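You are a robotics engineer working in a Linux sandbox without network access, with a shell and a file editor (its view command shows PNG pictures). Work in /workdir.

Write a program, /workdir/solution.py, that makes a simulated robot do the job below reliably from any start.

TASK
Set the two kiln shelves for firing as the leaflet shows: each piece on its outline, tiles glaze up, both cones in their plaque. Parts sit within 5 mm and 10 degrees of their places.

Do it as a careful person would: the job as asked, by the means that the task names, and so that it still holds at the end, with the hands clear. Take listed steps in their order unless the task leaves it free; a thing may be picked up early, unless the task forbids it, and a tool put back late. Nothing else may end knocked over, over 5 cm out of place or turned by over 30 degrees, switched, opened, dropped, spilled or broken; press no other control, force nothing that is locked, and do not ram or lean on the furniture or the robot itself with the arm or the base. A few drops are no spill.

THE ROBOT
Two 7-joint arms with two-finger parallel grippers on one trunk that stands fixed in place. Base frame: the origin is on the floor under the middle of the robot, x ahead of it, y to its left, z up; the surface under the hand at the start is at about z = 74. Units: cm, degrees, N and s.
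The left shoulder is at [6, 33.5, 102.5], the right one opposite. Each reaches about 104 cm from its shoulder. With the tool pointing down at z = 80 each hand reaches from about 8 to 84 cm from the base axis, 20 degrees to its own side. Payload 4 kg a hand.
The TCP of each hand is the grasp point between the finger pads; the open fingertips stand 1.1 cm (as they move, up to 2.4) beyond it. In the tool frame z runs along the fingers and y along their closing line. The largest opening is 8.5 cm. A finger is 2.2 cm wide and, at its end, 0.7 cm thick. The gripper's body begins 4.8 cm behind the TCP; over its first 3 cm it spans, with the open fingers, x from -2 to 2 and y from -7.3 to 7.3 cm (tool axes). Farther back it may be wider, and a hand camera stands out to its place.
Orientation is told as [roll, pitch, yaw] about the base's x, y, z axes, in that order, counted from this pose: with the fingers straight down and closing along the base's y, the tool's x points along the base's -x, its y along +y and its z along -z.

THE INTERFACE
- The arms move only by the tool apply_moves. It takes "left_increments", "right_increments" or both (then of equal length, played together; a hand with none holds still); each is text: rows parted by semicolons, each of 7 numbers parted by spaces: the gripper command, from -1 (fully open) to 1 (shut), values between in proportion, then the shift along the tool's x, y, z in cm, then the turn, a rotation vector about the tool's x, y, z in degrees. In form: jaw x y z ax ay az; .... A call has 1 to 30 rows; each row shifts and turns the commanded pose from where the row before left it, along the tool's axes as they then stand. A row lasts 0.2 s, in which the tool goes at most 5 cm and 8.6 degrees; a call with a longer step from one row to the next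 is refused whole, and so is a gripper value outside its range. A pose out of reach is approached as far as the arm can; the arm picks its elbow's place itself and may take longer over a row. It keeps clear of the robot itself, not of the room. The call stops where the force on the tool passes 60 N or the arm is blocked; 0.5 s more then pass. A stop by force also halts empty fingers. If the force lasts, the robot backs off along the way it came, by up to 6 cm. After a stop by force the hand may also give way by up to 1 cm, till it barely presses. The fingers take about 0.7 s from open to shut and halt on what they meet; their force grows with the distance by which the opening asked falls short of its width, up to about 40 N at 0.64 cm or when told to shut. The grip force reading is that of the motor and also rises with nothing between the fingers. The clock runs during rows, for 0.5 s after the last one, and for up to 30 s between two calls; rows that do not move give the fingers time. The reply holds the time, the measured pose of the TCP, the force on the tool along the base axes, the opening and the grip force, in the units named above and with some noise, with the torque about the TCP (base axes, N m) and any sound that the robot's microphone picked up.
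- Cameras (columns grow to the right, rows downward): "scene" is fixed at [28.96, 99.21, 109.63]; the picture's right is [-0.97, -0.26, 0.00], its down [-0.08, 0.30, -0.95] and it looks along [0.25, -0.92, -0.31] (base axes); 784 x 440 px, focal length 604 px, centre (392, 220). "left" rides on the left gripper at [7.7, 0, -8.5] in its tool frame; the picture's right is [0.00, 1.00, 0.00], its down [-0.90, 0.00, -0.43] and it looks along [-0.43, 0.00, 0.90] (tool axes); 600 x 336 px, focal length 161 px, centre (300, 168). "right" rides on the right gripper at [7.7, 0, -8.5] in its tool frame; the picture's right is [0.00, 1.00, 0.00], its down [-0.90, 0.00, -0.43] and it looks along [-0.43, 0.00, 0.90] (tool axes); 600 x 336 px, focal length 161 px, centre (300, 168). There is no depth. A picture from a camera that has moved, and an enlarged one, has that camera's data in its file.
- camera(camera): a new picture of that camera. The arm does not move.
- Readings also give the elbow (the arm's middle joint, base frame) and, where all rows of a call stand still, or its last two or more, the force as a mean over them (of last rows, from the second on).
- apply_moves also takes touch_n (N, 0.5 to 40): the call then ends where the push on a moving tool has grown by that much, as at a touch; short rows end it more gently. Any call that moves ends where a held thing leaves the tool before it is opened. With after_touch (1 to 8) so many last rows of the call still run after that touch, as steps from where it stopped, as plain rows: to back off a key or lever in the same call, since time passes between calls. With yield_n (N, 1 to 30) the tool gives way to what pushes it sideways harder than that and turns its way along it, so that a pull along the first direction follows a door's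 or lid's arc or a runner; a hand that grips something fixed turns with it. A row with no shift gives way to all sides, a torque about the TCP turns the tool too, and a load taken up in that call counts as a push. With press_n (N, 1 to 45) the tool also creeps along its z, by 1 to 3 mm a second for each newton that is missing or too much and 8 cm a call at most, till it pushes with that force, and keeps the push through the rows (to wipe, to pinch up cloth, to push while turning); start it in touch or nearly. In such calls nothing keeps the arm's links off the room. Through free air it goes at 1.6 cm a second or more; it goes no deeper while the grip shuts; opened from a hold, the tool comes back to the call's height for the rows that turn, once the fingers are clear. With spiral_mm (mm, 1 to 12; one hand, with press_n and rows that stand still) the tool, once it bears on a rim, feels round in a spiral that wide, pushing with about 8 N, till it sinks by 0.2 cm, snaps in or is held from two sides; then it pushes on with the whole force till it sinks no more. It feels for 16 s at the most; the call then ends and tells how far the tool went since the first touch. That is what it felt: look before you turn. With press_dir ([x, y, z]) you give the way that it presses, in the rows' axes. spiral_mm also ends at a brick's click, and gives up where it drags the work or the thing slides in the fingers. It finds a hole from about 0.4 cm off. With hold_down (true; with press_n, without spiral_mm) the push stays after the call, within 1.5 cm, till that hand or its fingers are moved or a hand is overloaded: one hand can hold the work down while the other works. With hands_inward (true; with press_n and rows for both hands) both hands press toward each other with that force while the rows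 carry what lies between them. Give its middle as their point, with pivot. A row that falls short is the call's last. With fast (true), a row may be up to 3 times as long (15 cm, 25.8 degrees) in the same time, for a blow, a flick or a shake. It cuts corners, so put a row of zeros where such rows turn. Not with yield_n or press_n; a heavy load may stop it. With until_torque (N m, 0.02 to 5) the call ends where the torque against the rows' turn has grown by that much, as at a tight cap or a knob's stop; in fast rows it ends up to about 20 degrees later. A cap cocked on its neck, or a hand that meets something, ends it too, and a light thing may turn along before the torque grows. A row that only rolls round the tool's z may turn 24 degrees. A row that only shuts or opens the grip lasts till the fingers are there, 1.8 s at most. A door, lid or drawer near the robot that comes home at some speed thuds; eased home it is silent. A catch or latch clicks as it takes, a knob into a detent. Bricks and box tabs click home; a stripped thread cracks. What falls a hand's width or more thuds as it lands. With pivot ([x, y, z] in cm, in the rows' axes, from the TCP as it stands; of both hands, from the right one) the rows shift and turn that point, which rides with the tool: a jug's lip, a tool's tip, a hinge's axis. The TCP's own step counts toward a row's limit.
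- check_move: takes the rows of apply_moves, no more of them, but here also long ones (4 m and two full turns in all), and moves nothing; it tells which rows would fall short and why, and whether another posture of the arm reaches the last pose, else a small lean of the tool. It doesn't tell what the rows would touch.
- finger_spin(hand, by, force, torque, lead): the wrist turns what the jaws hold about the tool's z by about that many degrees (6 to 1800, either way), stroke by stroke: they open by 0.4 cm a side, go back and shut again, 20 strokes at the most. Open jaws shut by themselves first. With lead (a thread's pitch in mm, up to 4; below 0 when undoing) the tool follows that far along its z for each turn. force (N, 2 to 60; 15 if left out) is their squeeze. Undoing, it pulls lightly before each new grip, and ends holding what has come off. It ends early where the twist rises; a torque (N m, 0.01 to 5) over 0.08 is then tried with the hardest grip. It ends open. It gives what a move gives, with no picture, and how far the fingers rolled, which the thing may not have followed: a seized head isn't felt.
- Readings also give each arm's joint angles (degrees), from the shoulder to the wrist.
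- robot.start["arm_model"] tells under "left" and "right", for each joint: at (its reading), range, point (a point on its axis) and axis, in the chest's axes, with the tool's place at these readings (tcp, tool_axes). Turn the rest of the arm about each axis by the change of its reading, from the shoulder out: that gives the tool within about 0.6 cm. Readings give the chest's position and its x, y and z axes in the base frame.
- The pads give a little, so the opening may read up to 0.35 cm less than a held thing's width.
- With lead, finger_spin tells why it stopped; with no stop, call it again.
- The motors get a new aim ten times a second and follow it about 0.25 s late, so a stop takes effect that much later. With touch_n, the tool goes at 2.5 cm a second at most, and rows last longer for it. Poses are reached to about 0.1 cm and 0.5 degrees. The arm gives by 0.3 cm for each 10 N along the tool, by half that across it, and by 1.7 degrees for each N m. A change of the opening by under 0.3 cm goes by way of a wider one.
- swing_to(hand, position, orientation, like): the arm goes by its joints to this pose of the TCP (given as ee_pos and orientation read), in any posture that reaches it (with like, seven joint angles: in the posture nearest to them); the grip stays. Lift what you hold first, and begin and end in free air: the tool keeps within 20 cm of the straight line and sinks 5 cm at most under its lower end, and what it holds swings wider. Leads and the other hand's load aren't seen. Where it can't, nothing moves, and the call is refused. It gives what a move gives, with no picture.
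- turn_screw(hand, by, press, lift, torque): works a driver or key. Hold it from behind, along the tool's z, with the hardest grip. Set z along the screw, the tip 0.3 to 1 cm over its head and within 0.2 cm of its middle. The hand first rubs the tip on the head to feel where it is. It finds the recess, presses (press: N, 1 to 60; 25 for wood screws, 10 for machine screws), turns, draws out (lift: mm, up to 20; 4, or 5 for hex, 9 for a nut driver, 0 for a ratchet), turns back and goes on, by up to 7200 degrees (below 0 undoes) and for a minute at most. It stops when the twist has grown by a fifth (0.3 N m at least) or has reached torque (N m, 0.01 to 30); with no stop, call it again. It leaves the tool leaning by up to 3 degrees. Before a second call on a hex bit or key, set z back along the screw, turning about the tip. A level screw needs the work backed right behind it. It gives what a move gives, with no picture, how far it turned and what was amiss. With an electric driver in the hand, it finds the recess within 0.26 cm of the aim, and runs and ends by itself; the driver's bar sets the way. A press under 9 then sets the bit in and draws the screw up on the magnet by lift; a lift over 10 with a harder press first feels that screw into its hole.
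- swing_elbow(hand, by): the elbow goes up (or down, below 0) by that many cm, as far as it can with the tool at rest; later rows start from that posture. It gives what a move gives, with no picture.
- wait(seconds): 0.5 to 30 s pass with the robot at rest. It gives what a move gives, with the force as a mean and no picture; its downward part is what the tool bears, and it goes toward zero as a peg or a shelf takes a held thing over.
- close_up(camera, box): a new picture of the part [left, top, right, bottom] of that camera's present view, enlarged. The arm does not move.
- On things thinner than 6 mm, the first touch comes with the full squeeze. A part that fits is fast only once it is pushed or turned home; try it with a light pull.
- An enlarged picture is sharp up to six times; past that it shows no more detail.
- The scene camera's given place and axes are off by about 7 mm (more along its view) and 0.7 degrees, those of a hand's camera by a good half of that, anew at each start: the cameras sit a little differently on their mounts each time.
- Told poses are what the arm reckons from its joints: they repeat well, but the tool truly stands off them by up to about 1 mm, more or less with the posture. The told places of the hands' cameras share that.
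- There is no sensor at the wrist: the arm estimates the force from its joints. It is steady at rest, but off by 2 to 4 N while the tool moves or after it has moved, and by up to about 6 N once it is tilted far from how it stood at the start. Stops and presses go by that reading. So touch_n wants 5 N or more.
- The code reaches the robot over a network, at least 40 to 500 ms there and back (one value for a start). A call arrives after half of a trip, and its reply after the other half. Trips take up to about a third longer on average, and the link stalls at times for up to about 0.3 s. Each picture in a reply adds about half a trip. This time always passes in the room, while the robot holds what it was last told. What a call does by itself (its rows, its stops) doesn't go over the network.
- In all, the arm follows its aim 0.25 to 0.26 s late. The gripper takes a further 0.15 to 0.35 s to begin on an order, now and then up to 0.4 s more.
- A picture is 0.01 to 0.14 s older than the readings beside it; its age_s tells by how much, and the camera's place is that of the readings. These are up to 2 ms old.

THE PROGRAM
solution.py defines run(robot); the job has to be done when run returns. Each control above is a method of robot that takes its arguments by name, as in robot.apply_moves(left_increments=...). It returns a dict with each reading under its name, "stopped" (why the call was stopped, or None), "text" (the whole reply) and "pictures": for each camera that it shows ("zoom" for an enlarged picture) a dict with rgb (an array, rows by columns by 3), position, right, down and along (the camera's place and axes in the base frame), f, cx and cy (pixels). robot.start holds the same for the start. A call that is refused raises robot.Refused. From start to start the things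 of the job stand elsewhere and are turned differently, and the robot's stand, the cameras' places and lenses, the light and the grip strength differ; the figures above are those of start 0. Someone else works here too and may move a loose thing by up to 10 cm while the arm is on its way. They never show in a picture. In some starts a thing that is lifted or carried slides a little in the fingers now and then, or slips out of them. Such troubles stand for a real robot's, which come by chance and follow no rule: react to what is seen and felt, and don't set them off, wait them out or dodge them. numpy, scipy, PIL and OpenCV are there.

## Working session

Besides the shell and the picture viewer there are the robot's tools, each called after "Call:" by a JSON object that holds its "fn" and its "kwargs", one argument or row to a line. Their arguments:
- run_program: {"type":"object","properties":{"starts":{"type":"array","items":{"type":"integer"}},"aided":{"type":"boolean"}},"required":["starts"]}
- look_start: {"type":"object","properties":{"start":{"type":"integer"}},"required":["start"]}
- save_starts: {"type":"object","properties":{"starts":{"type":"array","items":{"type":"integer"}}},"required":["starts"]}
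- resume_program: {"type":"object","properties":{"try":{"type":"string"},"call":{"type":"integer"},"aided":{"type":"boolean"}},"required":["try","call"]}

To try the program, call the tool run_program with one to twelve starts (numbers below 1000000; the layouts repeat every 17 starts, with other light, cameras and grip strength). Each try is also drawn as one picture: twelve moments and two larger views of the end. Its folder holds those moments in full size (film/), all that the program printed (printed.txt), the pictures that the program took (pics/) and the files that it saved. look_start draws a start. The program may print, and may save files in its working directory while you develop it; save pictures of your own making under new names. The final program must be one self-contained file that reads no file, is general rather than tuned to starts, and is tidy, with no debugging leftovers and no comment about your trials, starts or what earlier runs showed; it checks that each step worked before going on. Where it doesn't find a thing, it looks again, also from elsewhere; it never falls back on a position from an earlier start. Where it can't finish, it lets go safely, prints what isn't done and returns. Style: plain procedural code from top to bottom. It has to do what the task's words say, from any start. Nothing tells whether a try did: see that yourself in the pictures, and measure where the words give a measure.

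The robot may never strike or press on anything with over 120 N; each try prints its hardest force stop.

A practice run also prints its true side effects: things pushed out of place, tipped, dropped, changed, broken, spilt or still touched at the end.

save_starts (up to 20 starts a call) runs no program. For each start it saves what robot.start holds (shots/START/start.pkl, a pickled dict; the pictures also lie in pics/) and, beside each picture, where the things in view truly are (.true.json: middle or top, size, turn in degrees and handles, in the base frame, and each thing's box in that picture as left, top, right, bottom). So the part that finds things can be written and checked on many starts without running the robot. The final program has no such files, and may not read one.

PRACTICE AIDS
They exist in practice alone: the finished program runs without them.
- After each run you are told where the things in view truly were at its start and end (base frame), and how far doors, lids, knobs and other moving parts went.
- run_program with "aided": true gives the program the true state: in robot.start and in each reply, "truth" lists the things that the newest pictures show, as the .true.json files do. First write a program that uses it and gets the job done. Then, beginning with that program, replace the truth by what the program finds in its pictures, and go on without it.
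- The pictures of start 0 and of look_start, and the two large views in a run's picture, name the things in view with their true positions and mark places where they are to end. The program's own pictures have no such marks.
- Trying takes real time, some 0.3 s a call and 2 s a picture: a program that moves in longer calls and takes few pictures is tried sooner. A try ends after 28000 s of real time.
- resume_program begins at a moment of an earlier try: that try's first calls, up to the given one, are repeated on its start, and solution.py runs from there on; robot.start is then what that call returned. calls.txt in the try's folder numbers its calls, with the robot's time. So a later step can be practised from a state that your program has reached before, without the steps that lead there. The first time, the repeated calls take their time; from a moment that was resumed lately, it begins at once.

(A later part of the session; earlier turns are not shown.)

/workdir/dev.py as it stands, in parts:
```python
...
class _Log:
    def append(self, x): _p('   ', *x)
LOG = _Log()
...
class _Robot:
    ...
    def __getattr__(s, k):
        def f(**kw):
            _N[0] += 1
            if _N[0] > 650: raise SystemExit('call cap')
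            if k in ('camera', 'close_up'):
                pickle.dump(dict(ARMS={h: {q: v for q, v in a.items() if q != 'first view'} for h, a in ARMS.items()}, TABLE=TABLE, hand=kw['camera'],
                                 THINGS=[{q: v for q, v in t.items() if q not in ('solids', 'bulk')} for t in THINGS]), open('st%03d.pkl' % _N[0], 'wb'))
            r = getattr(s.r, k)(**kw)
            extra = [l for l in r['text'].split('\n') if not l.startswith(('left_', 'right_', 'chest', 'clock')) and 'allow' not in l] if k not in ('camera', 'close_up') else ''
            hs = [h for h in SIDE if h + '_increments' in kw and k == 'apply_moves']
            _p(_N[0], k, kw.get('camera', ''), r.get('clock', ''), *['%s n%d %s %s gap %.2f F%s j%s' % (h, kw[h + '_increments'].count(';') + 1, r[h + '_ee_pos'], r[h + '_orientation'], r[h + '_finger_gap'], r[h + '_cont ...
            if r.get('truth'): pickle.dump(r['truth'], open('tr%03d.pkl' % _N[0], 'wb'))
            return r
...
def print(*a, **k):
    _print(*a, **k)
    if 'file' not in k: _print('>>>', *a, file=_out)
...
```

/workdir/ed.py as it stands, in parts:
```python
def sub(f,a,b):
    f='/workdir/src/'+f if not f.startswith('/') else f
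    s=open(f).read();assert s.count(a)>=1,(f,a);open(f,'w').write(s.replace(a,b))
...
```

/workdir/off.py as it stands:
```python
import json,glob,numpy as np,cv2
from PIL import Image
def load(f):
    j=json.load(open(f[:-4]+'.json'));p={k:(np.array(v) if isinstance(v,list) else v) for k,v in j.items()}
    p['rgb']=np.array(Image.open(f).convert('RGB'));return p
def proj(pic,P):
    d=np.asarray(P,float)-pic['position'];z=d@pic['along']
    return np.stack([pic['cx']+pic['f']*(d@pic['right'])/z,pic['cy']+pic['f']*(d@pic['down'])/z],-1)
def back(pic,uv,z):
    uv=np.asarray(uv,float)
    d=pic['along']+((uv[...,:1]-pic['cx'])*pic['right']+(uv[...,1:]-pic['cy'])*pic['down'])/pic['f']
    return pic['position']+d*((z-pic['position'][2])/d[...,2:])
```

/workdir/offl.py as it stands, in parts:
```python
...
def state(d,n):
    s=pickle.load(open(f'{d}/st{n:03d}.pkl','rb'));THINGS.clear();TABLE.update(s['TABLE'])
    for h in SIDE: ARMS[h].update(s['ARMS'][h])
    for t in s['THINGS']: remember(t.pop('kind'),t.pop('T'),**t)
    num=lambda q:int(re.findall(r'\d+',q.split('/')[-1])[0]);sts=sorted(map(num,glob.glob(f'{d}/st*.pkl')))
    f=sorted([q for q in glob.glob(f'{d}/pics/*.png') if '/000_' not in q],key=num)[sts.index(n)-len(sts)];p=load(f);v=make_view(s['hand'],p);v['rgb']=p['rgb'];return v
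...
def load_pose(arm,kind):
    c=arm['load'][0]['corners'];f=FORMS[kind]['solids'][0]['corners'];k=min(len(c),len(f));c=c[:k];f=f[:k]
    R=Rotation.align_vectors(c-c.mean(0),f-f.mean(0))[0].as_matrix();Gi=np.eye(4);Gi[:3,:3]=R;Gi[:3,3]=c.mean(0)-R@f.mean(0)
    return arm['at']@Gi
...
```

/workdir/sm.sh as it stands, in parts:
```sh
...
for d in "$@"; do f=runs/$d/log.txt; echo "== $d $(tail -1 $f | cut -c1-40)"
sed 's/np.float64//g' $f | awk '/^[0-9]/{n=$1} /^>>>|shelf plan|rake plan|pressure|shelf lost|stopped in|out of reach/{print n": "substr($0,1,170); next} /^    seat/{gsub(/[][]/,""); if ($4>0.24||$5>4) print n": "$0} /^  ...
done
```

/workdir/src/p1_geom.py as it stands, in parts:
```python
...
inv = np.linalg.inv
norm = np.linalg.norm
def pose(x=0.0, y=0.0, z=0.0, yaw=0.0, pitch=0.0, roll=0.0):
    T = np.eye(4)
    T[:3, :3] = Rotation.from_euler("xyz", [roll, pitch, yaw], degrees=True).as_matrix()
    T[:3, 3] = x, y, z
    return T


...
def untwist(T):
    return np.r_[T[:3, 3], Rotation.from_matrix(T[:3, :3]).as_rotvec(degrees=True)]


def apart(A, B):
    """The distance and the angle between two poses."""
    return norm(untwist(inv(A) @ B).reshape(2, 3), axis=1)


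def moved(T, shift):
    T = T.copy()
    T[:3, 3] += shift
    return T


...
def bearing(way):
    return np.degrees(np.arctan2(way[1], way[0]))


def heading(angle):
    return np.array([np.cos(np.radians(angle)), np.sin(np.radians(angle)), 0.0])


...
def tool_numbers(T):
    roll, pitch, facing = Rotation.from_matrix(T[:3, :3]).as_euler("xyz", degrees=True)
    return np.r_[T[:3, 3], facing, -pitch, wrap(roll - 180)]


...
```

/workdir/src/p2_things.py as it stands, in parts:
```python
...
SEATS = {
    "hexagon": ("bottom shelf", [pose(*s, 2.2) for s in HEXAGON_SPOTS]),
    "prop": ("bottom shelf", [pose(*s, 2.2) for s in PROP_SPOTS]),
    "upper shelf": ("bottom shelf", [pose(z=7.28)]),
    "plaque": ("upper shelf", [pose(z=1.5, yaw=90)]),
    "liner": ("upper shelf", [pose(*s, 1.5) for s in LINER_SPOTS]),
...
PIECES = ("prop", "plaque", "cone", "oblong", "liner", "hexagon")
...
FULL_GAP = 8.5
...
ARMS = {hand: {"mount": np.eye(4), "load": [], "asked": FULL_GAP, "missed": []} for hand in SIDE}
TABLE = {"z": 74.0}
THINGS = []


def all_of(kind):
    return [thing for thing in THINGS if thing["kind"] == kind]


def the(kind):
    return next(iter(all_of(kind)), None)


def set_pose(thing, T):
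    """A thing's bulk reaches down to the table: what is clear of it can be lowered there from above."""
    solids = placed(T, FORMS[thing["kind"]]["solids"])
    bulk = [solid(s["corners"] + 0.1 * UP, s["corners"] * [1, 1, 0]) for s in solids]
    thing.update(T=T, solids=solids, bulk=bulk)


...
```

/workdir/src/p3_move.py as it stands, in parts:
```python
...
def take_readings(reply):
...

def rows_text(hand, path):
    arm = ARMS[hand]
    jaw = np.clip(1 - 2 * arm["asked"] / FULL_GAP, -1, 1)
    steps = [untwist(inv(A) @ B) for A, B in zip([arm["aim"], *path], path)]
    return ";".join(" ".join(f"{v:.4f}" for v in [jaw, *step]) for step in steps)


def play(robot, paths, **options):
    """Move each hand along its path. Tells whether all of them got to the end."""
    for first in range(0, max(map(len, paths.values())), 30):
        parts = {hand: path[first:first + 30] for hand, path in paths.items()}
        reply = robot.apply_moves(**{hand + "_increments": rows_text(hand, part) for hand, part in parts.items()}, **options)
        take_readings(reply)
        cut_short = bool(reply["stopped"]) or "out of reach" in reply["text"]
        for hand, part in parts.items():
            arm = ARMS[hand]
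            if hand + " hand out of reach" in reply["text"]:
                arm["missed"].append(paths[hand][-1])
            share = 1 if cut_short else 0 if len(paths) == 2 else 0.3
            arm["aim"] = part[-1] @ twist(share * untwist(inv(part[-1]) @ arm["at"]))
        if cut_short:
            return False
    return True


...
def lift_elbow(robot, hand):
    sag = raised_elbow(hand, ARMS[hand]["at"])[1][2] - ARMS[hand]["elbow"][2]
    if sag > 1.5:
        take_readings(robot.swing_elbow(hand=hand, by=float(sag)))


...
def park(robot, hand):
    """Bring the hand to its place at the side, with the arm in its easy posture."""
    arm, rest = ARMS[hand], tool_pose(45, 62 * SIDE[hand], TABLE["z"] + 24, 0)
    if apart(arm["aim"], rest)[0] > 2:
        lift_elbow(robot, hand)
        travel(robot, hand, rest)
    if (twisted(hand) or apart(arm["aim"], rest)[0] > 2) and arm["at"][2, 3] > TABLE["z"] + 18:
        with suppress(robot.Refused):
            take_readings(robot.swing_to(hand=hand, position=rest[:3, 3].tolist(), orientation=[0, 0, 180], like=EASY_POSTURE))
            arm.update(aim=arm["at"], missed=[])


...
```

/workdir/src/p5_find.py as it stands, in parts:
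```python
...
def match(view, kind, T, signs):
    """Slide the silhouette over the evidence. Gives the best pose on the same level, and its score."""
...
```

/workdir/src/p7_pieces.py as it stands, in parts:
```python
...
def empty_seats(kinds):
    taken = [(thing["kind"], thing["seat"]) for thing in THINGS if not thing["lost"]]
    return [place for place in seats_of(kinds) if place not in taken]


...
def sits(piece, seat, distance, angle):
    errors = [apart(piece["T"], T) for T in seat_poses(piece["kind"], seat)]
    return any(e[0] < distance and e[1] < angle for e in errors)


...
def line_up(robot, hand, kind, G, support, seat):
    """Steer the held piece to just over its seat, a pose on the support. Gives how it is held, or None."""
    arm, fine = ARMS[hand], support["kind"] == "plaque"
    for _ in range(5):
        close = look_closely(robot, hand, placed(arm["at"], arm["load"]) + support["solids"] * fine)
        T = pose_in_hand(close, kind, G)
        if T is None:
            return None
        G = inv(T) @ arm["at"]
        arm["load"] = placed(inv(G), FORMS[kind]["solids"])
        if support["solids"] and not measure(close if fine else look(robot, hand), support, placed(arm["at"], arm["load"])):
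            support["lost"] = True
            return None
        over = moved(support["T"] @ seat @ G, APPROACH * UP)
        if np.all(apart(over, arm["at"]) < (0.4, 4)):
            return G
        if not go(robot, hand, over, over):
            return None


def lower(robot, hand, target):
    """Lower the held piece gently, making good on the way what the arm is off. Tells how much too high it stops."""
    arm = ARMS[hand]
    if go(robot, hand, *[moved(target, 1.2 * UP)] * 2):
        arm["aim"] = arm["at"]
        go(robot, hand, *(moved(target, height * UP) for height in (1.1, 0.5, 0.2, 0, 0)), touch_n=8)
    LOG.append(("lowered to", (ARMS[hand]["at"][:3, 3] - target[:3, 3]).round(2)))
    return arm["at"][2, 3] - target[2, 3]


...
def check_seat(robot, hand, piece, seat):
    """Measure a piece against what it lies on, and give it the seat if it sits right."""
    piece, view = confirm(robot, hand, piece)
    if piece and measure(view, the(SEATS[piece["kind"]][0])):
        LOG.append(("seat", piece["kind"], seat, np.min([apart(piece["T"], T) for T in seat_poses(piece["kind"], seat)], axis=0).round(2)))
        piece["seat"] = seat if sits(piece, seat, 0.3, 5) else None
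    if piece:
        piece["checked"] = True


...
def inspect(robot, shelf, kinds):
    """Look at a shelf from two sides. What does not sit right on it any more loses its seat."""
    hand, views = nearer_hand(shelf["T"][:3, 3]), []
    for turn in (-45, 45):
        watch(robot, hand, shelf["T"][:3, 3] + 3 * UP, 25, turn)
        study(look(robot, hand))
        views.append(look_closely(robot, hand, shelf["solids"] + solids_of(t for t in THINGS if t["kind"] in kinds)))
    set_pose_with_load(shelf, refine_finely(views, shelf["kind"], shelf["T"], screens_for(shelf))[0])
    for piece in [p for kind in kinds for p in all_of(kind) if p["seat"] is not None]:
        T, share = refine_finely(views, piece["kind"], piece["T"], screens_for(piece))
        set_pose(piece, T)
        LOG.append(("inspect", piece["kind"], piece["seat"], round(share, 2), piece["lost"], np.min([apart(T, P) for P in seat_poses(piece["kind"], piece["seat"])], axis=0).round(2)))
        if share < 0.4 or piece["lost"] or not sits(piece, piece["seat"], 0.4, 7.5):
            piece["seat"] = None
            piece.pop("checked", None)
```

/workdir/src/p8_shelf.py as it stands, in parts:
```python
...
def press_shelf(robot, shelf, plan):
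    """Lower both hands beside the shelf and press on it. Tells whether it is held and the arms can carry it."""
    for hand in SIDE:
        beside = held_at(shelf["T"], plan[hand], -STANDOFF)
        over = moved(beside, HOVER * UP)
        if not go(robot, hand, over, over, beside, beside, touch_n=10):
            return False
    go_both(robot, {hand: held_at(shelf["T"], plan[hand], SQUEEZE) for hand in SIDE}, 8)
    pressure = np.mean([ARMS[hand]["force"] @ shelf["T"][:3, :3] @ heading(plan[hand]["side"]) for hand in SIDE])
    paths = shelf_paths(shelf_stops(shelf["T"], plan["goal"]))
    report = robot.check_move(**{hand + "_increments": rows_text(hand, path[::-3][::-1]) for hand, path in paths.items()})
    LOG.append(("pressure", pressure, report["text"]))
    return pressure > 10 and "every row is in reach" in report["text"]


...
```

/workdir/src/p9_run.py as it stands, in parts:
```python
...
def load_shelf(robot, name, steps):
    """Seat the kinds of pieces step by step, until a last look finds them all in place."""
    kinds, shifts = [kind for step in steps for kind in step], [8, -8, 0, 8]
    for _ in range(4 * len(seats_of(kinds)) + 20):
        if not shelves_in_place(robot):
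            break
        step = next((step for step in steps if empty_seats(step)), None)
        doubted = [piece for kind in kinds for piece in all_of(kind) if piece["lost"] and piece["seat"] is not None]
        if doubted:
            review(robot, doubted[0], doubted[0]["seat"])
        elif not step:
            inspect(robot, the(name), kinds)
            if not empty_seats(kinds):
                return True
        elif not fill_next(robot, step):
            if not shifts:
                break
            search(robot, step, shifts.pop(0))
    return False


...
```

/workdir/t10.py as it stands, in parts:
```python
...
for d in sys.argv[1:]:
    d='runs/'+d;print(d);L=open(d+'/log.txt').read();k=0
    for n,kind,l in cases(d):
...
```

```bash
cd /workdir && cat > t13.py <<'EOF'
from offl import *
import os
def nums(s): return [float(x) for x in re.findall(r'-?\d+\.?\d*(?:e-?\d+)?', s.replace('np.float64',''))]
def st(d,n): return pickle.load(open(f'{d}/st{n:03d}.pkl','rb'))
rows=[]
for d in sys.argv[1:]:
    L=open(d+'/log.txt').read().split('\n');n=0;ih=[];calls={};ev=[]
    for l in L:
        m=re.match(r'(\d+) (\w+)',l)
        if m: n=int(m[1]);calls[n]=l
        elif l.startswith('  plan'): ih=[]
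        elif l.startswith('    in hand'): ih.append((n,l.split()[2],nums(l)))
        elif l.startswith('    lowered to') and ih: ev.append((n,list(ih),nums(l)))
    sts=sorted(int(q[-7:-4]) for q in glob.glob(d+'/st*.pkl'))
    for n,ih,low in ev:
        if low[2]>0.55 or n+4 not in sts: continue
        kind=ih[0][1];s0=st(d,ih[0][0]);hand=s0['hand'];arm=s0['ARMS'][hand]
        Gi=inv(arm['at'])@load_pose(arm,kind)
        v=nums(calls[n].split(hand)[1]);at=pose(*v[1:4],*v[4:7][::-1])@pose(pitch=180)
        E=at@Gi
        nx=[k for k in sts if k>n+4]
        if not nx: continue
        s1=st(d,nx[0]);P=min([t for t in s1['THINGS'] if t['kind']==kind],key=lambda t:apart(t['T'],E)[0],default=None)
        if P is None or apart(P['T'],E)[0]>2: continue
        M=P['T'];x=heading(bearing(at[:,0]));y=at[:3,1]
        dd=(M-E)[:3,3];c=np.sum([q[2][:6] for q in ih],axis=0)
        sup=[t for t in s1['THINGS'] if t['kind']==SEATS[kind][0]][0]
        S=min((sup['T']@s for s in SEATS[kind][1]),key=lambda s:apart(s,M)[0]);e=(M-S)[:3,3]
        if norm(e[:2])>1.5: continue
        pitch=tool_numbers(at)[4]
        est=at[:3,:3]@c[:3]
        rows.append((kind,hand,d[5:],n,pitch,est@x,est@y,c[2],dd@x,dd@y,e@x,e@y,np.array(low)@x,np.array(low)@y,ih[-1][2][6],ih[-1][2][7] if len(ih[-1][2])>7 else 0))
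for k in PIECES:
    R=[r for r in rows if r[0]==k];print(k,len(R),' pitch est(x,y,z) true(x,y) seat(x,y) low(x,y) share score')
    A=np.array([r[4:] for r in R])
    for r in R:
        if k!='hexagon' or np.hypot(r[10],r[11])>0.17 or abs(r[5])>0.15: print('  %-5s %-12s %3d %3.0f | %5.2f %5.2f %5.2f | %5.2f %5.2f | %5.2f %5.2f | %5.2f %5.2f | %.2f %.2f'%r[1:])
    ok=np.abs(A[:,3])<0.15
    print('  no slide: est mean',A[ok,1:3].mean(0).round(3),'sd',A[ok,1:3].std(0).round(3),'true mean',A[ok,4:6].mean(0).round(3),'sd',A[ok,4:6].std(0).round(3),'seat mean',A[ok,6:8].mean(0).round(3),'sd',A[ok,6:8].std(0).round(3),'corr',np.corrcoef(A[ok,1],A[ok,4])[0,1].round(2),np.corrcoef(A[ok,2],A[ok,5])[0,1].round(2))
EOF
python3 t13.py runs/020* runs/021* runs/023* runs/024* runs/025* runs/026* runs/028*
```

```text
prop 40  pitch est(x,y,z) true(x,y) seat(x,y) low(x,y) share score
  right 020_start0   161  -0 |  0.09  0.01  0.01 |  0.05 -0.04 | -0.05 -0.07 |  0.01  0.00 | 1.00 0.00
  right 020_start0   175  12 |  0.11  0.02  0.01 |  0.02 -0.05 | -0.08 -0.07 | -0.01 -0.03 | 1.00 0.00
  left  020_start0   190  22 | -0.08 -0.12 -0.01 |  0.02 -0.07 |  0.10  0.01 |  0.01 -0.03 | 0.99 0.00
  right 020_start0   205  22 |  0.03  0.01  0.00 | -0.03 -0.05 | -0.06 -0.01 | -0.01  0.03 | 0.96 0.00
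  left  021_start18  162  -0 | -0.15  0.01 -0.02 |  0.00 -0.06 |  0.19 -0.05 |  0.05  0.02 | 0.97 0.00
  left  021_start18  177  12 | -0.15  0.02 -0.02 | -0.02 -0.08 |  0.16 -0.12 | -0.00 -0.02 | 0.94 0.00
  right 021_start18  192  12 |  0.06 -0.05  0.02 |  0.03  0.04 | -0.05  0.05 | -0.01 -0.03 | 0.96 0.00
  right 021_start18  206  45 |  0.12 -0.06  0.00 |  0.02 -0.08 | -0.22  0.07 | -0.08  0.03 | 0.99 0.00
  right 021_start20  187   4 |  0.17  0.03  1.15 | -0.04 -0.03 |  0.04 -0.12 |  0.05  0.01 | 0.97 0.00
  right 021_start20  202  -0 |  0.01  0.04  0.01 |  0.06 -0.03 | -0.08 -0.05 | -0.06 -0.00 | 0.93 0.00
  left  021_start20  217  -0 |  0.01 -0.10  0.02 |  0.08  0.04 |  0.12  0.13 |  0.05  0.01 | 0.99 0.00
  left  021_start20  232  12 |  0.03 -0.10  0.36 |  0.09  0.04 |  0.07  0.18 |  0.01  0.02 | 0.97 0.00
  right 023_start38  179  -0 |  0.05  0.03  0.02 |  0.08 -0.03 |  0.01  0.00 | -0.02  0.03 | 1.00 0.00
  right 023_start38  194  -0 | -0.04  0.03  0.00 |  0.02 -0.00 |  0.03 -0.04 | -0.03  0.01 | 1.00 0.00
  right 023_start38  208  22 |  0.00  0.04  0.01 | -0.03  0.01 | -0.03 -0.00 |  0.01  0.02 | 0.99 0.00
  right 023_start38  222  22 |  0.06  0.03  0.00 | -0.01  0.01 | -0.12 -0.09 | -0.04 -0.07 | 1.00 0.00
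  left  024_start19  182  -0 | -0.05 -0.07 -0.04 |  0.02  0.05 |  0.07  0.15 |  0.04 -0.03 | 1.00 0.00
  right 024_start19  201  12 | -0.01  0.06 -0.01 |  0.03 -0.07 |  0.08 -0.15 |  0.05 -0.07 | 1.00 0.00
  left  024_start19  216  -0 | -0.07 -0.06 -0.03 | -0.02  0.03 |  0.08  0.09 | -0.00  0.01 | 0.93 0.00
  left  024_start19  231  12 | -0.02 -0.06 -0.02 | -0.01  0.01 | -0.01  0.01 |  0.01 -0.04 | 0.95 0.00
  right 025_start22  162  -0 |  0.18 -0.05  0.04 |  0.11  0.05 | -0.06  0.00 |  0.02 -0.05 | 0.99 0.00
  right 025_start22  176  -0 | -0.05 -0.04 -0.01 | -0.07  0.06 | -0.04  0.09 | -0.01  0.01 | 1.00 0.00
  right 025_start22  190  12 |  0.08 -0.04  0.02 |  0.01  0.02 | -0.08  0.04 | -0.01 -0.02 | 1.00 0.00
  right 025_start22  204  12 |  0.06 -0.04  0.01 | -0.02  0.04 |  0.00  0.10 |  0.10 -0.01 | 1.00 0.00
  right 028_start24  169   0 | -0.01 -0.02  0.00 | -0.06  0.03 |  0.05 -0.00 |  0.07 -0.04 | 1.00 1.83
  right 028_start24  183  -0 |  0.07 -0.01  0.02 | -0.02  0.03 | -0.02 -0.02 |  0.04 -0.06 | 1.00 1.77
  right 028_start24  197  -0 |  0.03 -0.01  0.00 |  0.01 -0.05 | -0.00  0.07 |  0.02  0.09 | 0.99 1.79
  right 028_start24  211  12 |  0.06 -0.02  0.01 | -0.06  0.03 | -0.06 -0.01 | -0.02 -0.04 | 1.00 1.75
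  right 028_start25  176  12 | -0.11  0.03  0.01 | -0.07 -0.09 |  0.11 -0.14 |  0.04 -0.01 | 1.00 1.77
  left  028_start25  192  12 | -0.02 -0.06  0.01 |  0.03  0.01 |  0.00 -0.02 | -0.00 -0.02 | 1.00 1.77
  right 028_start25  225   0 | -0.08  0.02 -0.02 |  0.03 -0.09 |  0.12 -0.01 | -0.02  0.07 | 1.00 1.81
  right 028_start25  254  12 |  0.01  0.01  0.01 |  0.09 -0.08 |  0.08 -0.17 |  0.03 -0.09 | 1.00 1.76
  left  028_start26  164  -0 | -0.05 -0.12  0.01 |  0.01  0.05 |  0.14  0.02 |  0.05 -0.09 | 1.00 1.76
  left  028_start26  178  12 | -0.04 -0.12 -0.01 |  0.01  0.05 |  0.05  0.13 |  0.02  0.03 | 0.97 1.72
  right 028_start26  193  -0 |  0.11  0.03  0.01 |  0.02 -0.04 | -0.13 -0.05 | -0.01  0.02 | 1.00 1.81
  left  028_start26  208  32 | -0.11 -0.10 -0.02 | -0.08 -0.04 | -0.01  0.17 | -0.02  0.10 | 1.00 1.65
  right 028_start27  161  -0 | -0.03  0.00  0.00 |  0.02 -0.03 |  0.03 -0.08 |  0.00 -0.04 | 1.00 1.82
  right 028_start27  175  -0 | -0.05  0.00 -0.01 |  0.05 -0.03 |  0.10 -0.10 |  0.02 -0.05 | 1.00 1.80
  right 028_start27  189  22 | -0.02  0.01  0.01 | -0.00 -0.07 | -0.06 -0.06 | -0.07  0.03 | 0.97 1.68
  left  028_start27  205  12 |  0.09 -0.10  0.00 | -0.04  0.05 | -0.09  0.18 |  0.02 -0.03 | 1.00 1.75
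  no slide: est mean [ 0.002 -0.022] sd [0.076 0.051] true mean [ 0.006 -0.012] sd [0.044 0.047] seat mean [ 0.007 -0.001] sd [0.088 0.088] corr 0.34 -0.51
plaque 10  pitch est(x,y,z) true(x,y) seat(x,y) low(x,y) share score
  left  020_start0   254  12 | -0.06 -0.14 -0.10 |  0.04 -0.28 |  0.14 -0.04 |  0.04  0.08 | 0.95 0.00
  right 020_start0   515   0 |  0.02  0.02 -0.04 | -0.03 -0.02 | -0.04  0.01 | -0.05  0.03 | 0.79 0.00
  right 021_start18  256  22 |  0.15 -0.06 -0.01 |  0.09 -0.01 |  0.00  0.07 |  0.08  0.03 | 0.92 0.00
  left  021_start20  280  -0 |  0.06 -0.09  0.01 |  0.09  0.06 |  0.05  0.16 | -0.01 -0.02 | 0.93 0.00
  left  023_start38  275  -0 | -0.16  0.01 -0.01 | -0.01  0.02 |  0.15  0.04 |  0.05  0.04 | 0.96 0.00
  right 025_start22  252  12 |  0.12 -0.04 -0.01 |  0.04  0.03 | -0.10  0.10 | -0.02  0.01 | 0.95 0.00
  left  028_start24  259  12 | -0.21  0.04 -0.10 | -0.20 -0.04 | -0.03 -0.13 | -0.01 -0.03 | 0.96 1.48
  left  028_start25  301  22 |  0.08 -0.07 -0.01 |  0.07 -0.01 | -0.05  0.07 | -0.01 -0.01 | 0.88 1.68
  left  028_start26  266  -0 | -0.05 -0.11  0.01 | -0.00  0.03 |  0.04  0.16 | -0.02  0.02 | 0.93 1.78
  left  028_start27  254  -0 |  0.23 -0.11 -0.06 |  0.13  0.04 | -0.12  0.06 | -0.02  0.00 | 0.91 1.74
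  no slide: est mean [ 0.018 -0.055] sd [0.131 0.058] true mean [ 0.022 -0.017] sd [0.089 0.091] seat mean [0.005 0.05 ] sd [0.087 0.083] corr 0.82 0.27
cone 18  pitch est(x,y,z) true(x,y) seat(x,y) low(x,y) share score
  right 020_start0   429   0 | -0.03  0.02  0.01 | -0.18  0.00 | -0.12 -0.11 |  0.01  0.01 | 1.00 0.00
  left  020_start0   491  22 | -0.11 -0.13 -0.01 | -0.00 -0.03 |  0.04  0.11 |  0.02  0.02 | 0.83 0.00
  left  021_start18  343  12 | -0.10  0.03  0.00 | -0.04 -0.10 |  0.06 -0.12 |  0.02  0.05 | 0.90 0.00
  left  021_start18  356  -0 |  0.04  0.01  0.01 |  0.10 -0.08 |  0.06 -0.14 | -0.01  0.01 | 0.98 0.00
  left  021_start20  376  -0 |  0.11 -0.09  0.02 |  0.03  0.03 | -0.05  0.03 |  0.04  0.05 | 0.89 0.00
  left  021_start20  389  12 |  0.03 -0.10 -0.01 |  0.12  0.03 |  0.04  0.01 | -0.02 -0.05 | 0.83 0.00
  left  023_start38  364   0 |  0.02  0.01  0.01 |  0.12  0.02 |  0.06  0.12 | -0.03  0.00 | 0.87 0.00
  left  023_start38  377  12 | -0.04  0.02  0.01 |  0.06 -0.04 |  0.06 -0.09 |  0.02  0.03 | 0.95 0.00
  left  025_start22  324  32 | -0.03  0.02 -0.01 |  0.06 -0.00 |  0.06 -0.10 |  0.03 -0.04 | 0.89 0.00
  left  025_start22  337  12 | -0.07  0.07 -0.01 |  0.05 -0.03 |  0.03 -0.14 |  0.00  0.00 | 0.88 0.00
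  right 028_start24  335  12 |  0.01 -0.01  0.02 |  0.00 -0.02 |  0.00 -0.00 |  0.01 -0.01 | 1.00 1.85
  left  028_start24  350   0 | -0.04  0.05  0.01 | -0.09  0.04 |  0.00  0.09 |  0.02 -0.11 | 0.98 1.84
  left  028_start25  398  22 | -0.03 -0.06 -0.01 |  0.06  0.05 |  0.08  0.05 | -0.04  0.00 | 0.83 1.49
  left  028_start25  413 -22 |  0.01 -0.07  0.02 | -0.05 -0.02 | -0.01 -0.09 | -0.01 -0.09 | 0.90 1.65
  left  028_start26  337  12 | -0.14 -0.11 -0.01 | -0.07 -0.03 |  0.13  0.01 |  0.05  0.01 | 0.81 1.50
  left  028_start26  350  -0 | -0.22 -0.11 -0.01 | -0.12 -0.09 |  0.11  0.13 |  0.04  0.00 | 0.77 1.36
  left  028_start27  351  -0 |  0.07 -0.11 -0.02 |  0.15  0.00 |  0.04 -0.01 |  0.03 -0.02 | 0.96 1.70
  left  028_start27  364  -0 |  0.08 -0.11 -0.01 |  0.11  0.03 |  0.04  0.08 |  0.01 -0.00 | 0.90 1.65
  no slide: est mean [-0.024 -0.037] sd [0.08  0.065] true mean [ 0.018 -0.013] sd [0.09  0.043] seat mean [ 0.034 -0.009] sd [0.055 0.091] corr 0.61 -0.15
oblong 19  pitch est(x,y,z) true(x,y) seat(x,y) low(x,y) share score
  left  020_start0   282  12 | -0.06 -0.14 -0.03 | -0.06 -0.09 |  0.12  0.00 |  0.10 -0.02 | 1.00 0.00
  left  020_start0   297  22 |  0.24 -0.14  0.03 |  0.15 -0.14 | -0.07  0.02 |  0.01 -0.00 | 0.94 0.00
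  left  021_start18  315  -0 | -0.05  0.02 -0.02 | -0.08 -0.04 |  0.03 -0.04 |  0.03 -0.01 | 0.99 0.00
  left  021_start18  329  32 |  0.01  0.01  0.01 | -0.01  0.09 | -0.04  0.20 | -0.01 -0.01 | 1.00 0.00
  right 021_start20  310   0 | -0.06  0.04 -0.02 | -0.07  0.01 |  0.05  0.01 |  0.01  0.02 | 1.00 0.00
  left  021_start20  325  -0 |  0.02 -0.06  0.04 |  0.18 -0.02 |  0.22 -0.01 |  0.03 -0.04 | 0.85 0.00
  right 023_start38  304  -0 | -0.04  0.03  0.05 | -0.05  0.01 | -0.11 -0.03 | -0.06 -0.02 | 0.99 0.00
  right 023_start38  318  12 | -0.05  0.03  0.01 | -0.08  0.04 | -0.14 -0.03 | -0.08 -0.04 | 1.00 0.00
  left  025_start22  297  22 | -0.02  0.08 -0.09 | -0.14 -0.04 | -0.06 -0.05 |  0.06 -0.01 | 1.00 0.00
  left  025_start22  311  32 | -0.15  0.08 -0.09 | -0.25  0.16 | -0.16  0.03 | -0.01 -0.03 | 1.00 0.00
  left  028_start24  307  -0 | -0.11  0.04  0.54 |  0.13 -0.07 |  0.23 -0.14 |  0.00  0.01 | 0.99 1.92
  right 028_start24  322 -12 |  0.03 -0.01 -0.01 |  0.03  0.00 | -0.05  0.04 |  0.00  0.02 | 1.00 1.95
  right 028_start25  330   0 | -0.04  0.01 -0.05 |  0.08 -0.01 |  0.15  0.04 |  0.02  0.04 | 1.00 1.93
  left  028_start25  385  22 |  0.01 -0.07 -0.02 |  0.01 -0.05 |  0.00  0.03 |  0.05 -0.01 | 0.99 1.87
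  right 028_start26  309  -0 |  0.14  0.03  0.00 |  0.13  0.01 | -0.03 -0.09 | -0.02 -0.05 | 0.99 1.91
  left  028_start26  324 -12 | -0.02 -0.10 -0.03 | -0.05 -0.09 | -0.02 -0.03 |  0.01 -0.03 | 0.99 1.89
  left  028_start27  310  -0 |  0.16 -0.10 -0.02 | -0.03  0.02 | -0.21  0.26 | -0.02  0.05 | 0.97 1.83
  left  028_start27  324   0 |  0.21 -0.10 -0.05 |  0.02  0.04 | -0.19  0.23 |  0.02 -0.02 | 0.97 1.86
  left  028_start27  338  12 |  0.08 -0.10 -0.10 | -0.22 -0.11 | -0.25  0.08 |  0.04  0.08 | 1.00 1.73
  no slide: est mean [ 0.023 -0.027] sd [0.102 0.072] true mean [-0.024 -0.012] sd [0.112 0.07 ] seat mean [-0.041  0.036] sd [0.123 0.094] corr 0.53 0.63
liner 20  pitch est(x,y,z) true(x,y) seat(x,y) low(x,y) share score
  left  020_start0   268   0 | -0.04 -0.06 -0.03 |  0.09 -0.01 |  0.19  0.09 |  0.03  0.02 | 0.91 0.00
  right 020_start0   351  -0 |  0.05  0.00  0.00 | -0.00 -0.07 | -0.07 -0.03 |  0.01  0.03 | 0.85 0.00
  left  021_start18  271   0 |  0.02 -0.06  0.00 |  0.26 -0.14 |  0.25 -0.09 | -0.03  0.02 | 0.97 0.00
  left  021_start18  285  22 |  0.22 -0.00 -0.01 |  0.02  0.15 | -0.34  0.10 | -0.05 -0.01 | 1.00 0.00
  right 021_start18  300  -0 |  0.08 -0.07 -0.01 |  0.01 -0.18 |  0.03 -0.10 |  0.10  0.04 | 1.00 0.00
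  left  021_start20  295  -0 |  0.09 -0.04  0.02 |  0.10 -0.06 | -0.02 -0.01 | -0.03  0.02 | 0.93 0.00
  left  021_start20  361  32 | -0.06 -0.08 -0.01 |  0.08 -0.06 |  0.15 -0.10 |  0.02 -0.07 | 0.94 0.00
  left  023_start38  289  12 |  0.01  0.03 -0.01 | -0.06 -0.05 | -0.08  0.00 | -0.03  0.04 | 1.00 0.00
  left  023_start38  350  22 | -0.91  0.04 -0.37 | -0.86 -0.07 |  0.21 -0.13 |  0.02  0.01 | 1.00 0.00
  left  025_start22  267  -0 |  0.05  0.07 -0.03 |  0.14 -0.11 | -0.01 -0.29 | -0.06 -0.06 | 1.00 0.00
  left  025_start22  282  45 |  0.13  0.08 -0.01 |  0.06  0.07 | -0.04 -0.08 |  0.07 -0.08 | 0.85 0.00
  left  028_start24  273  12 |  0.08  0.05 -0.03 | -0.03 -0.21 | -0.22 -0.19 | -0.07  0.08 | 0.98 1.73
  left  028_start24  287  32 | -0.20  0.04  0.00 | -0.08 -0.11 |  0.10 -0.18 | -0.02  0.00 | 0.96 1.70
  left  028_start25  315  22 |  0.12 -0.05  0.03 |  0.10 -0.02 |  0.01  0.05 |  0.03 -0.03 | 0.98 1.80
  left  028_start25  358  45 |  0.02 -0.06 -0.01 | -0.07 -0.05 | -0.08  0.06 | -0.01 -0.01 | 0.97 1.78
  left  028_start26  280   0 |  0.02 -0.11 -0.02 |  0.14 -0.05 |  0.17  0.09 |  0.04  0.00 | 0.93 1.76
  left  028_start26  294  32 | -0.05 -0.10 -0.03 |  0.00 -0.06 |  0.09 -0.01 |  0.04 -0.07 | 0.90 1.64
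  left  028_start27  268  -0 |  0.08 -0.10 -0.03 | -0.14 -0.13 | -0.18 -0.07 |  0.05  0.01 | 0.99 1.73
  left  028_start27  282  12 |  0.12 -0.09 -0.03 | -0.17  0.01 | -0.29  0.22 | -0.01  0.05 | 0.95 1.69
  left  028_start27  296  12 |  0.06 -0.10  0.01 |  0.00  0.02 | -0.04  0.20 |  0.04  0.04 | 1.00 1.70
  no slide: est mean [ 0.042 -0.034] sd [0.088 0.061] true mean [ 0.024 -0.055] sd [0.102 0.083] seat mean [-0.021 -0.018] sd [0.157 0.127] corr -0.01 -0.01
hexagon 87  pitch est(x,y,z) true(x,y) seat(x,y) low(x,y) share score
  right 020_start0    90  -0 |  0.17  0.02  0.03 |  0.13 -0.12 |  0.04 -0.10 |  0.08  0.05 | 1.00 0.00
  right 020_start0   132  -0 |  0.16  0.02  0.02 |  0.09 -0.05 | -0.13 -0.02 | -0.05  0.02 | 1.00 0.00
  right 020_start0   146  22 |  0.28 -0.05 -0.03 |  0.22  0.28 | -0.06  0.19 | -0.00 -0.10 | 0.97 0.00
  right 024_start19   62   0 | -0.01  0.07 -0.02 |  0.10 -0.05 |  0.14 -0.12 |  0.03 -0.00 | 0.94 0.00
  right 025_start22   76   0 |  0.16 -0.04  0.01 |  0.09 -0.03 | -0.05  0.01 | -0.00  0.02 | 1.00 0.00
  right 026_start23   92  -0 |  0.15  0.00  0.01 |  0.10 -0.01 | -0.00  0.00 |  0.04  0.03 | 1.00 0.00
  right 028_start24   77  -0 |  0.23 -0.01  0.03 |  0.15  0.04 | -0.11  0.03 | -0.02 -0.01 | 1.00 1.92
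  right 028_start24  108  -0 |  0.16 -0.01  0.04 |  0.05  0.04 | -0.03  0.04 |  0.07 -0.03 | 1.00 1.85
  right 028_start24  122  12 |  0.15 -0.01 -0.07 |  0.21  0.01 |  0.00  0.05 | -0.04  0.03 | 0.99 1.73
  right 028_start24  136  22 |  0.04  0.18  0.00 |  0.02  0.04 |  0.03 -0.20 |  0.01 -0.06 | 1.00 1.82
  right 028_start25   62   0 | -0.04  0.02 -0.03 |  0.22 -0.09 |  0.23  0.01 | -0.05  0.08 | 1.00 1.89
  right 028_start25   76  -0 |  0.02  0.01  0.01 |  0.19 -0.11 |  0.15 -0.16 |  0.02 -0.03 | 0.98 1.91
  right 028_start25   90  -0 | -0.01  0.01 -0.02 |  0.15  0.04 |  0.22 -0.05 |  0.09 -0.08 | 1.00 1.92
  right 028_start25  119  12 |  0.03 -0.00 -0.04 |  0.25 -0.06 |  0.23 -0.01 |  0.04  0.03 | 1.00 1.90
  right 028_start25  133 -12 | -0.17  0.01 -0.02 |  0.02 -0.02 |  0.23 -0.10 |  0.02 -0.07 | 1.00 1.91
  right 028_start25  147  22 |  0.14 -0.02 -0.03 | -0.11 -0.09 | -0.30 -0.05 | -0.07  0.00 | 0.95 1.72
  right 028_start26   63  -0 |  0.20  0.03  0.01 |  0.14 -0.03 | -0.06 -0.06 |  0.00  0.00 | 1.00 1.63
  right 028_start26   91  -0 |  0.25  0.03  0.03 |  0.24 -0.07 | -0.06 -0.05 | -0.02  0.04 | 1.00 1.84
  right 028_start26  119  -0 |  0.16  0.05  0.01 |  0.04 -0.06 | -0.10 -0.05 |  0.05  0.04 | 0.96 1.81
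  right 028_start26  133  12 |  0.16 -0.01 -0.02 |  0.26  0.08 |  0.17  0.10 |  0.06  0.01 | 0.99 1.67
  right 028_start26  147  32 |  0.12  0.16 -0.02 | -0.02 -0.01 | -0.14 -0.26 |  0.03 -0.05 | 0.89 1.49
  right 028_start27   62  -0 |  0.07 -0.00  0.01 |  0.14 -0.16 |  0.12 -0.17 |  0.05 -0.00 | 0.94 1.82
  right 028_start27  118  12 |  0.03 -0.01 -0.03 |  0.13 -0.09 |  0.15 -0.13 |  0.07 -0.04 | 0.97 1.90
  no slide: est mean [0.077 0.011] sd [0.071 0.044] true mean [ 0.055 -0.018] sd [0.08  0.056] seat mean [-0.012 -0.028] sd [0.091 0.068] corr 0.33 0.08
```

```bash
cd /workdir && cat >> t13.py <<'EOF'
A=np.array([r[4:] for r in rows if r[0]!='cone'])
for name,fx,fy in (('as is',0,0),('no y',0,1),('no y, half x',.5,1),('no y, no x',1,1),('no y .3x',.3,1)):
    e=np.hypot(A[:,6]+np.clip(fx*A[:,1],-.1-.1*(fx==1),.1+.1*(fx==1)),A[:,7]+fy*A[:,2]);print(name,np.sqrt((e**2).mean()).round(3),np.percentile(e,[50,90,97,100]).round(2))
EOF
python3 t13.py runs/020* runs/021* runs/023* runs/024* runs/025* runs/026* runs/028* | tail -5; nproc; free -g | head -2; df -h /workdir | tail -1
```

```text
as is 0.139 [0.1  0.22 0.29 0.37]
no y 0.13 [0.09 0.22 0.26 0.36]
no y, half x 0.119 [0.08 0.21 0.25 0.3 ]
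no y, no x 0.127 [0.09 0.2  0.25 0.35]
no y .3x 0.12 [0.08 0.22 0.24 0.3 ]
2
               total        used        free      shared  buff/cache   available
Mem:               3           0           3           0           0           3
/dev/vda        252G  2.8G   79G   4% /
```

```bash
cd /workdir && cat > e1.py <<'EOF'
from ed import *
sub('p7_pieces.py','''        G = inv(T) @ arm["at"]
        arm["load"]''','''        if not fine:
            # The fingers centre a piece as they let go of it, and a small shift along them is half noise.
            x, y, _ = (T - arm["at"] @ inv(G))[:3, 3] @ arm["at"][:3, :3]
            T = moved(T, -arm["at"][:3, :3] @ [np.clip(x / 2, -0.1, 0.1), y, 0])
        G = inv(T) @ arm["at"]
        arm["load"]''')
sub('p7_pieces.py','''        piece["seat"] = seat if sits(piece, seat, 0.3, 5) else None
''','''        tries = CHECKS[piece["kind"], seat] = CHECKS.get((piece["kind"], seat), 0) + 1
        piece["seat"] = seat if sits(piece, seat, min(0.27 + 0.04 * tries, 0.4), min(4 + tries, 7.5)) else None
''')
sub('p7_pieces.py','''        set_pose(piece, T)
        LOG.append(("inspect"''','''        set_pose(piece, T)
        piece["inspected"] = True
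        LOG.append(("inspect"''')
sub('p2_things.py','THINGS = []\n','THINGS = []\nCHECKS = {}\n')
sub('p9_run.py','''        elif not step:
            inspect(robot, the(name), kinds)
            if not empty_seats(kinds):
                return True
''','''        elif not step:
            if all("inspected" in piece for kind in kinds for piece in all_of(kind) if piece["seat"] is not None):
                return True
            inspect(robot, the(name), kinds)
''')
sub('p3_move.py','''        reply = robot.apply_moves(**{hand + "_increments": rows_text(hand, part) for hand, part in parts.items()}, **options)
''','''        try:
            reply = robot.apply_moves(**increments(parts), **options)
        except robot.Refused:
            return False
''')
sub('p3_move.py','''def rows_text(hand, path):
    arm = ARMS[hand]
    jaw = np.clip(1 - 2 * arm["asked"] / FULL_GAP, -1, 1)
    steps = [untwist(inv(A) @ B) for A, B in zip([arm["aim"], *path], path)]
    return ";".join(" ".join(f"{v:.4f}" for v in [jaw, *step]) for step in steps)
''','''def increments(paths):
    """Each hand's path, written as rows."""
    texts = {}
    for hand, path in paths.items():
        jaw = np.clip(1 - 2 * ARMS[hand]["asked"] / FULL_GAP, -1, 1)
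        steps = [untwist(inv(A) @ B) for A, B in zip([ARMS[hand]["aim"], *path], path)]
        texts[hand + "_increments"] = ";".join(" ".join(f"{v:.4f}" for v in [jaw, *step]) for step in steps)
    return texts
''')
sub('p8_shelf.py','''robot.check_move(**{hand + "_increments": rows_text(hand, path[::-3][::-1]) for hand, path in paths.items()})''','''robot.check_move(**increments({hand: path[::-3][::-1] for hand, path in paths.items()}))''')
sub('p3_move.py','''        take_readings(robot.swing_elbow(hand=hand, by=float(sag)))''','''        with suppress(robot.Refused):
            take_readings(robot.swing_elbow(hand=hand, by=float(sag)))''')
EOF
python3 e1.py && sed -i 's/_N\[0\] > 650/_N[0] > 800/' dev.py && ./build.sh
```

```text
1725 solution.py
```

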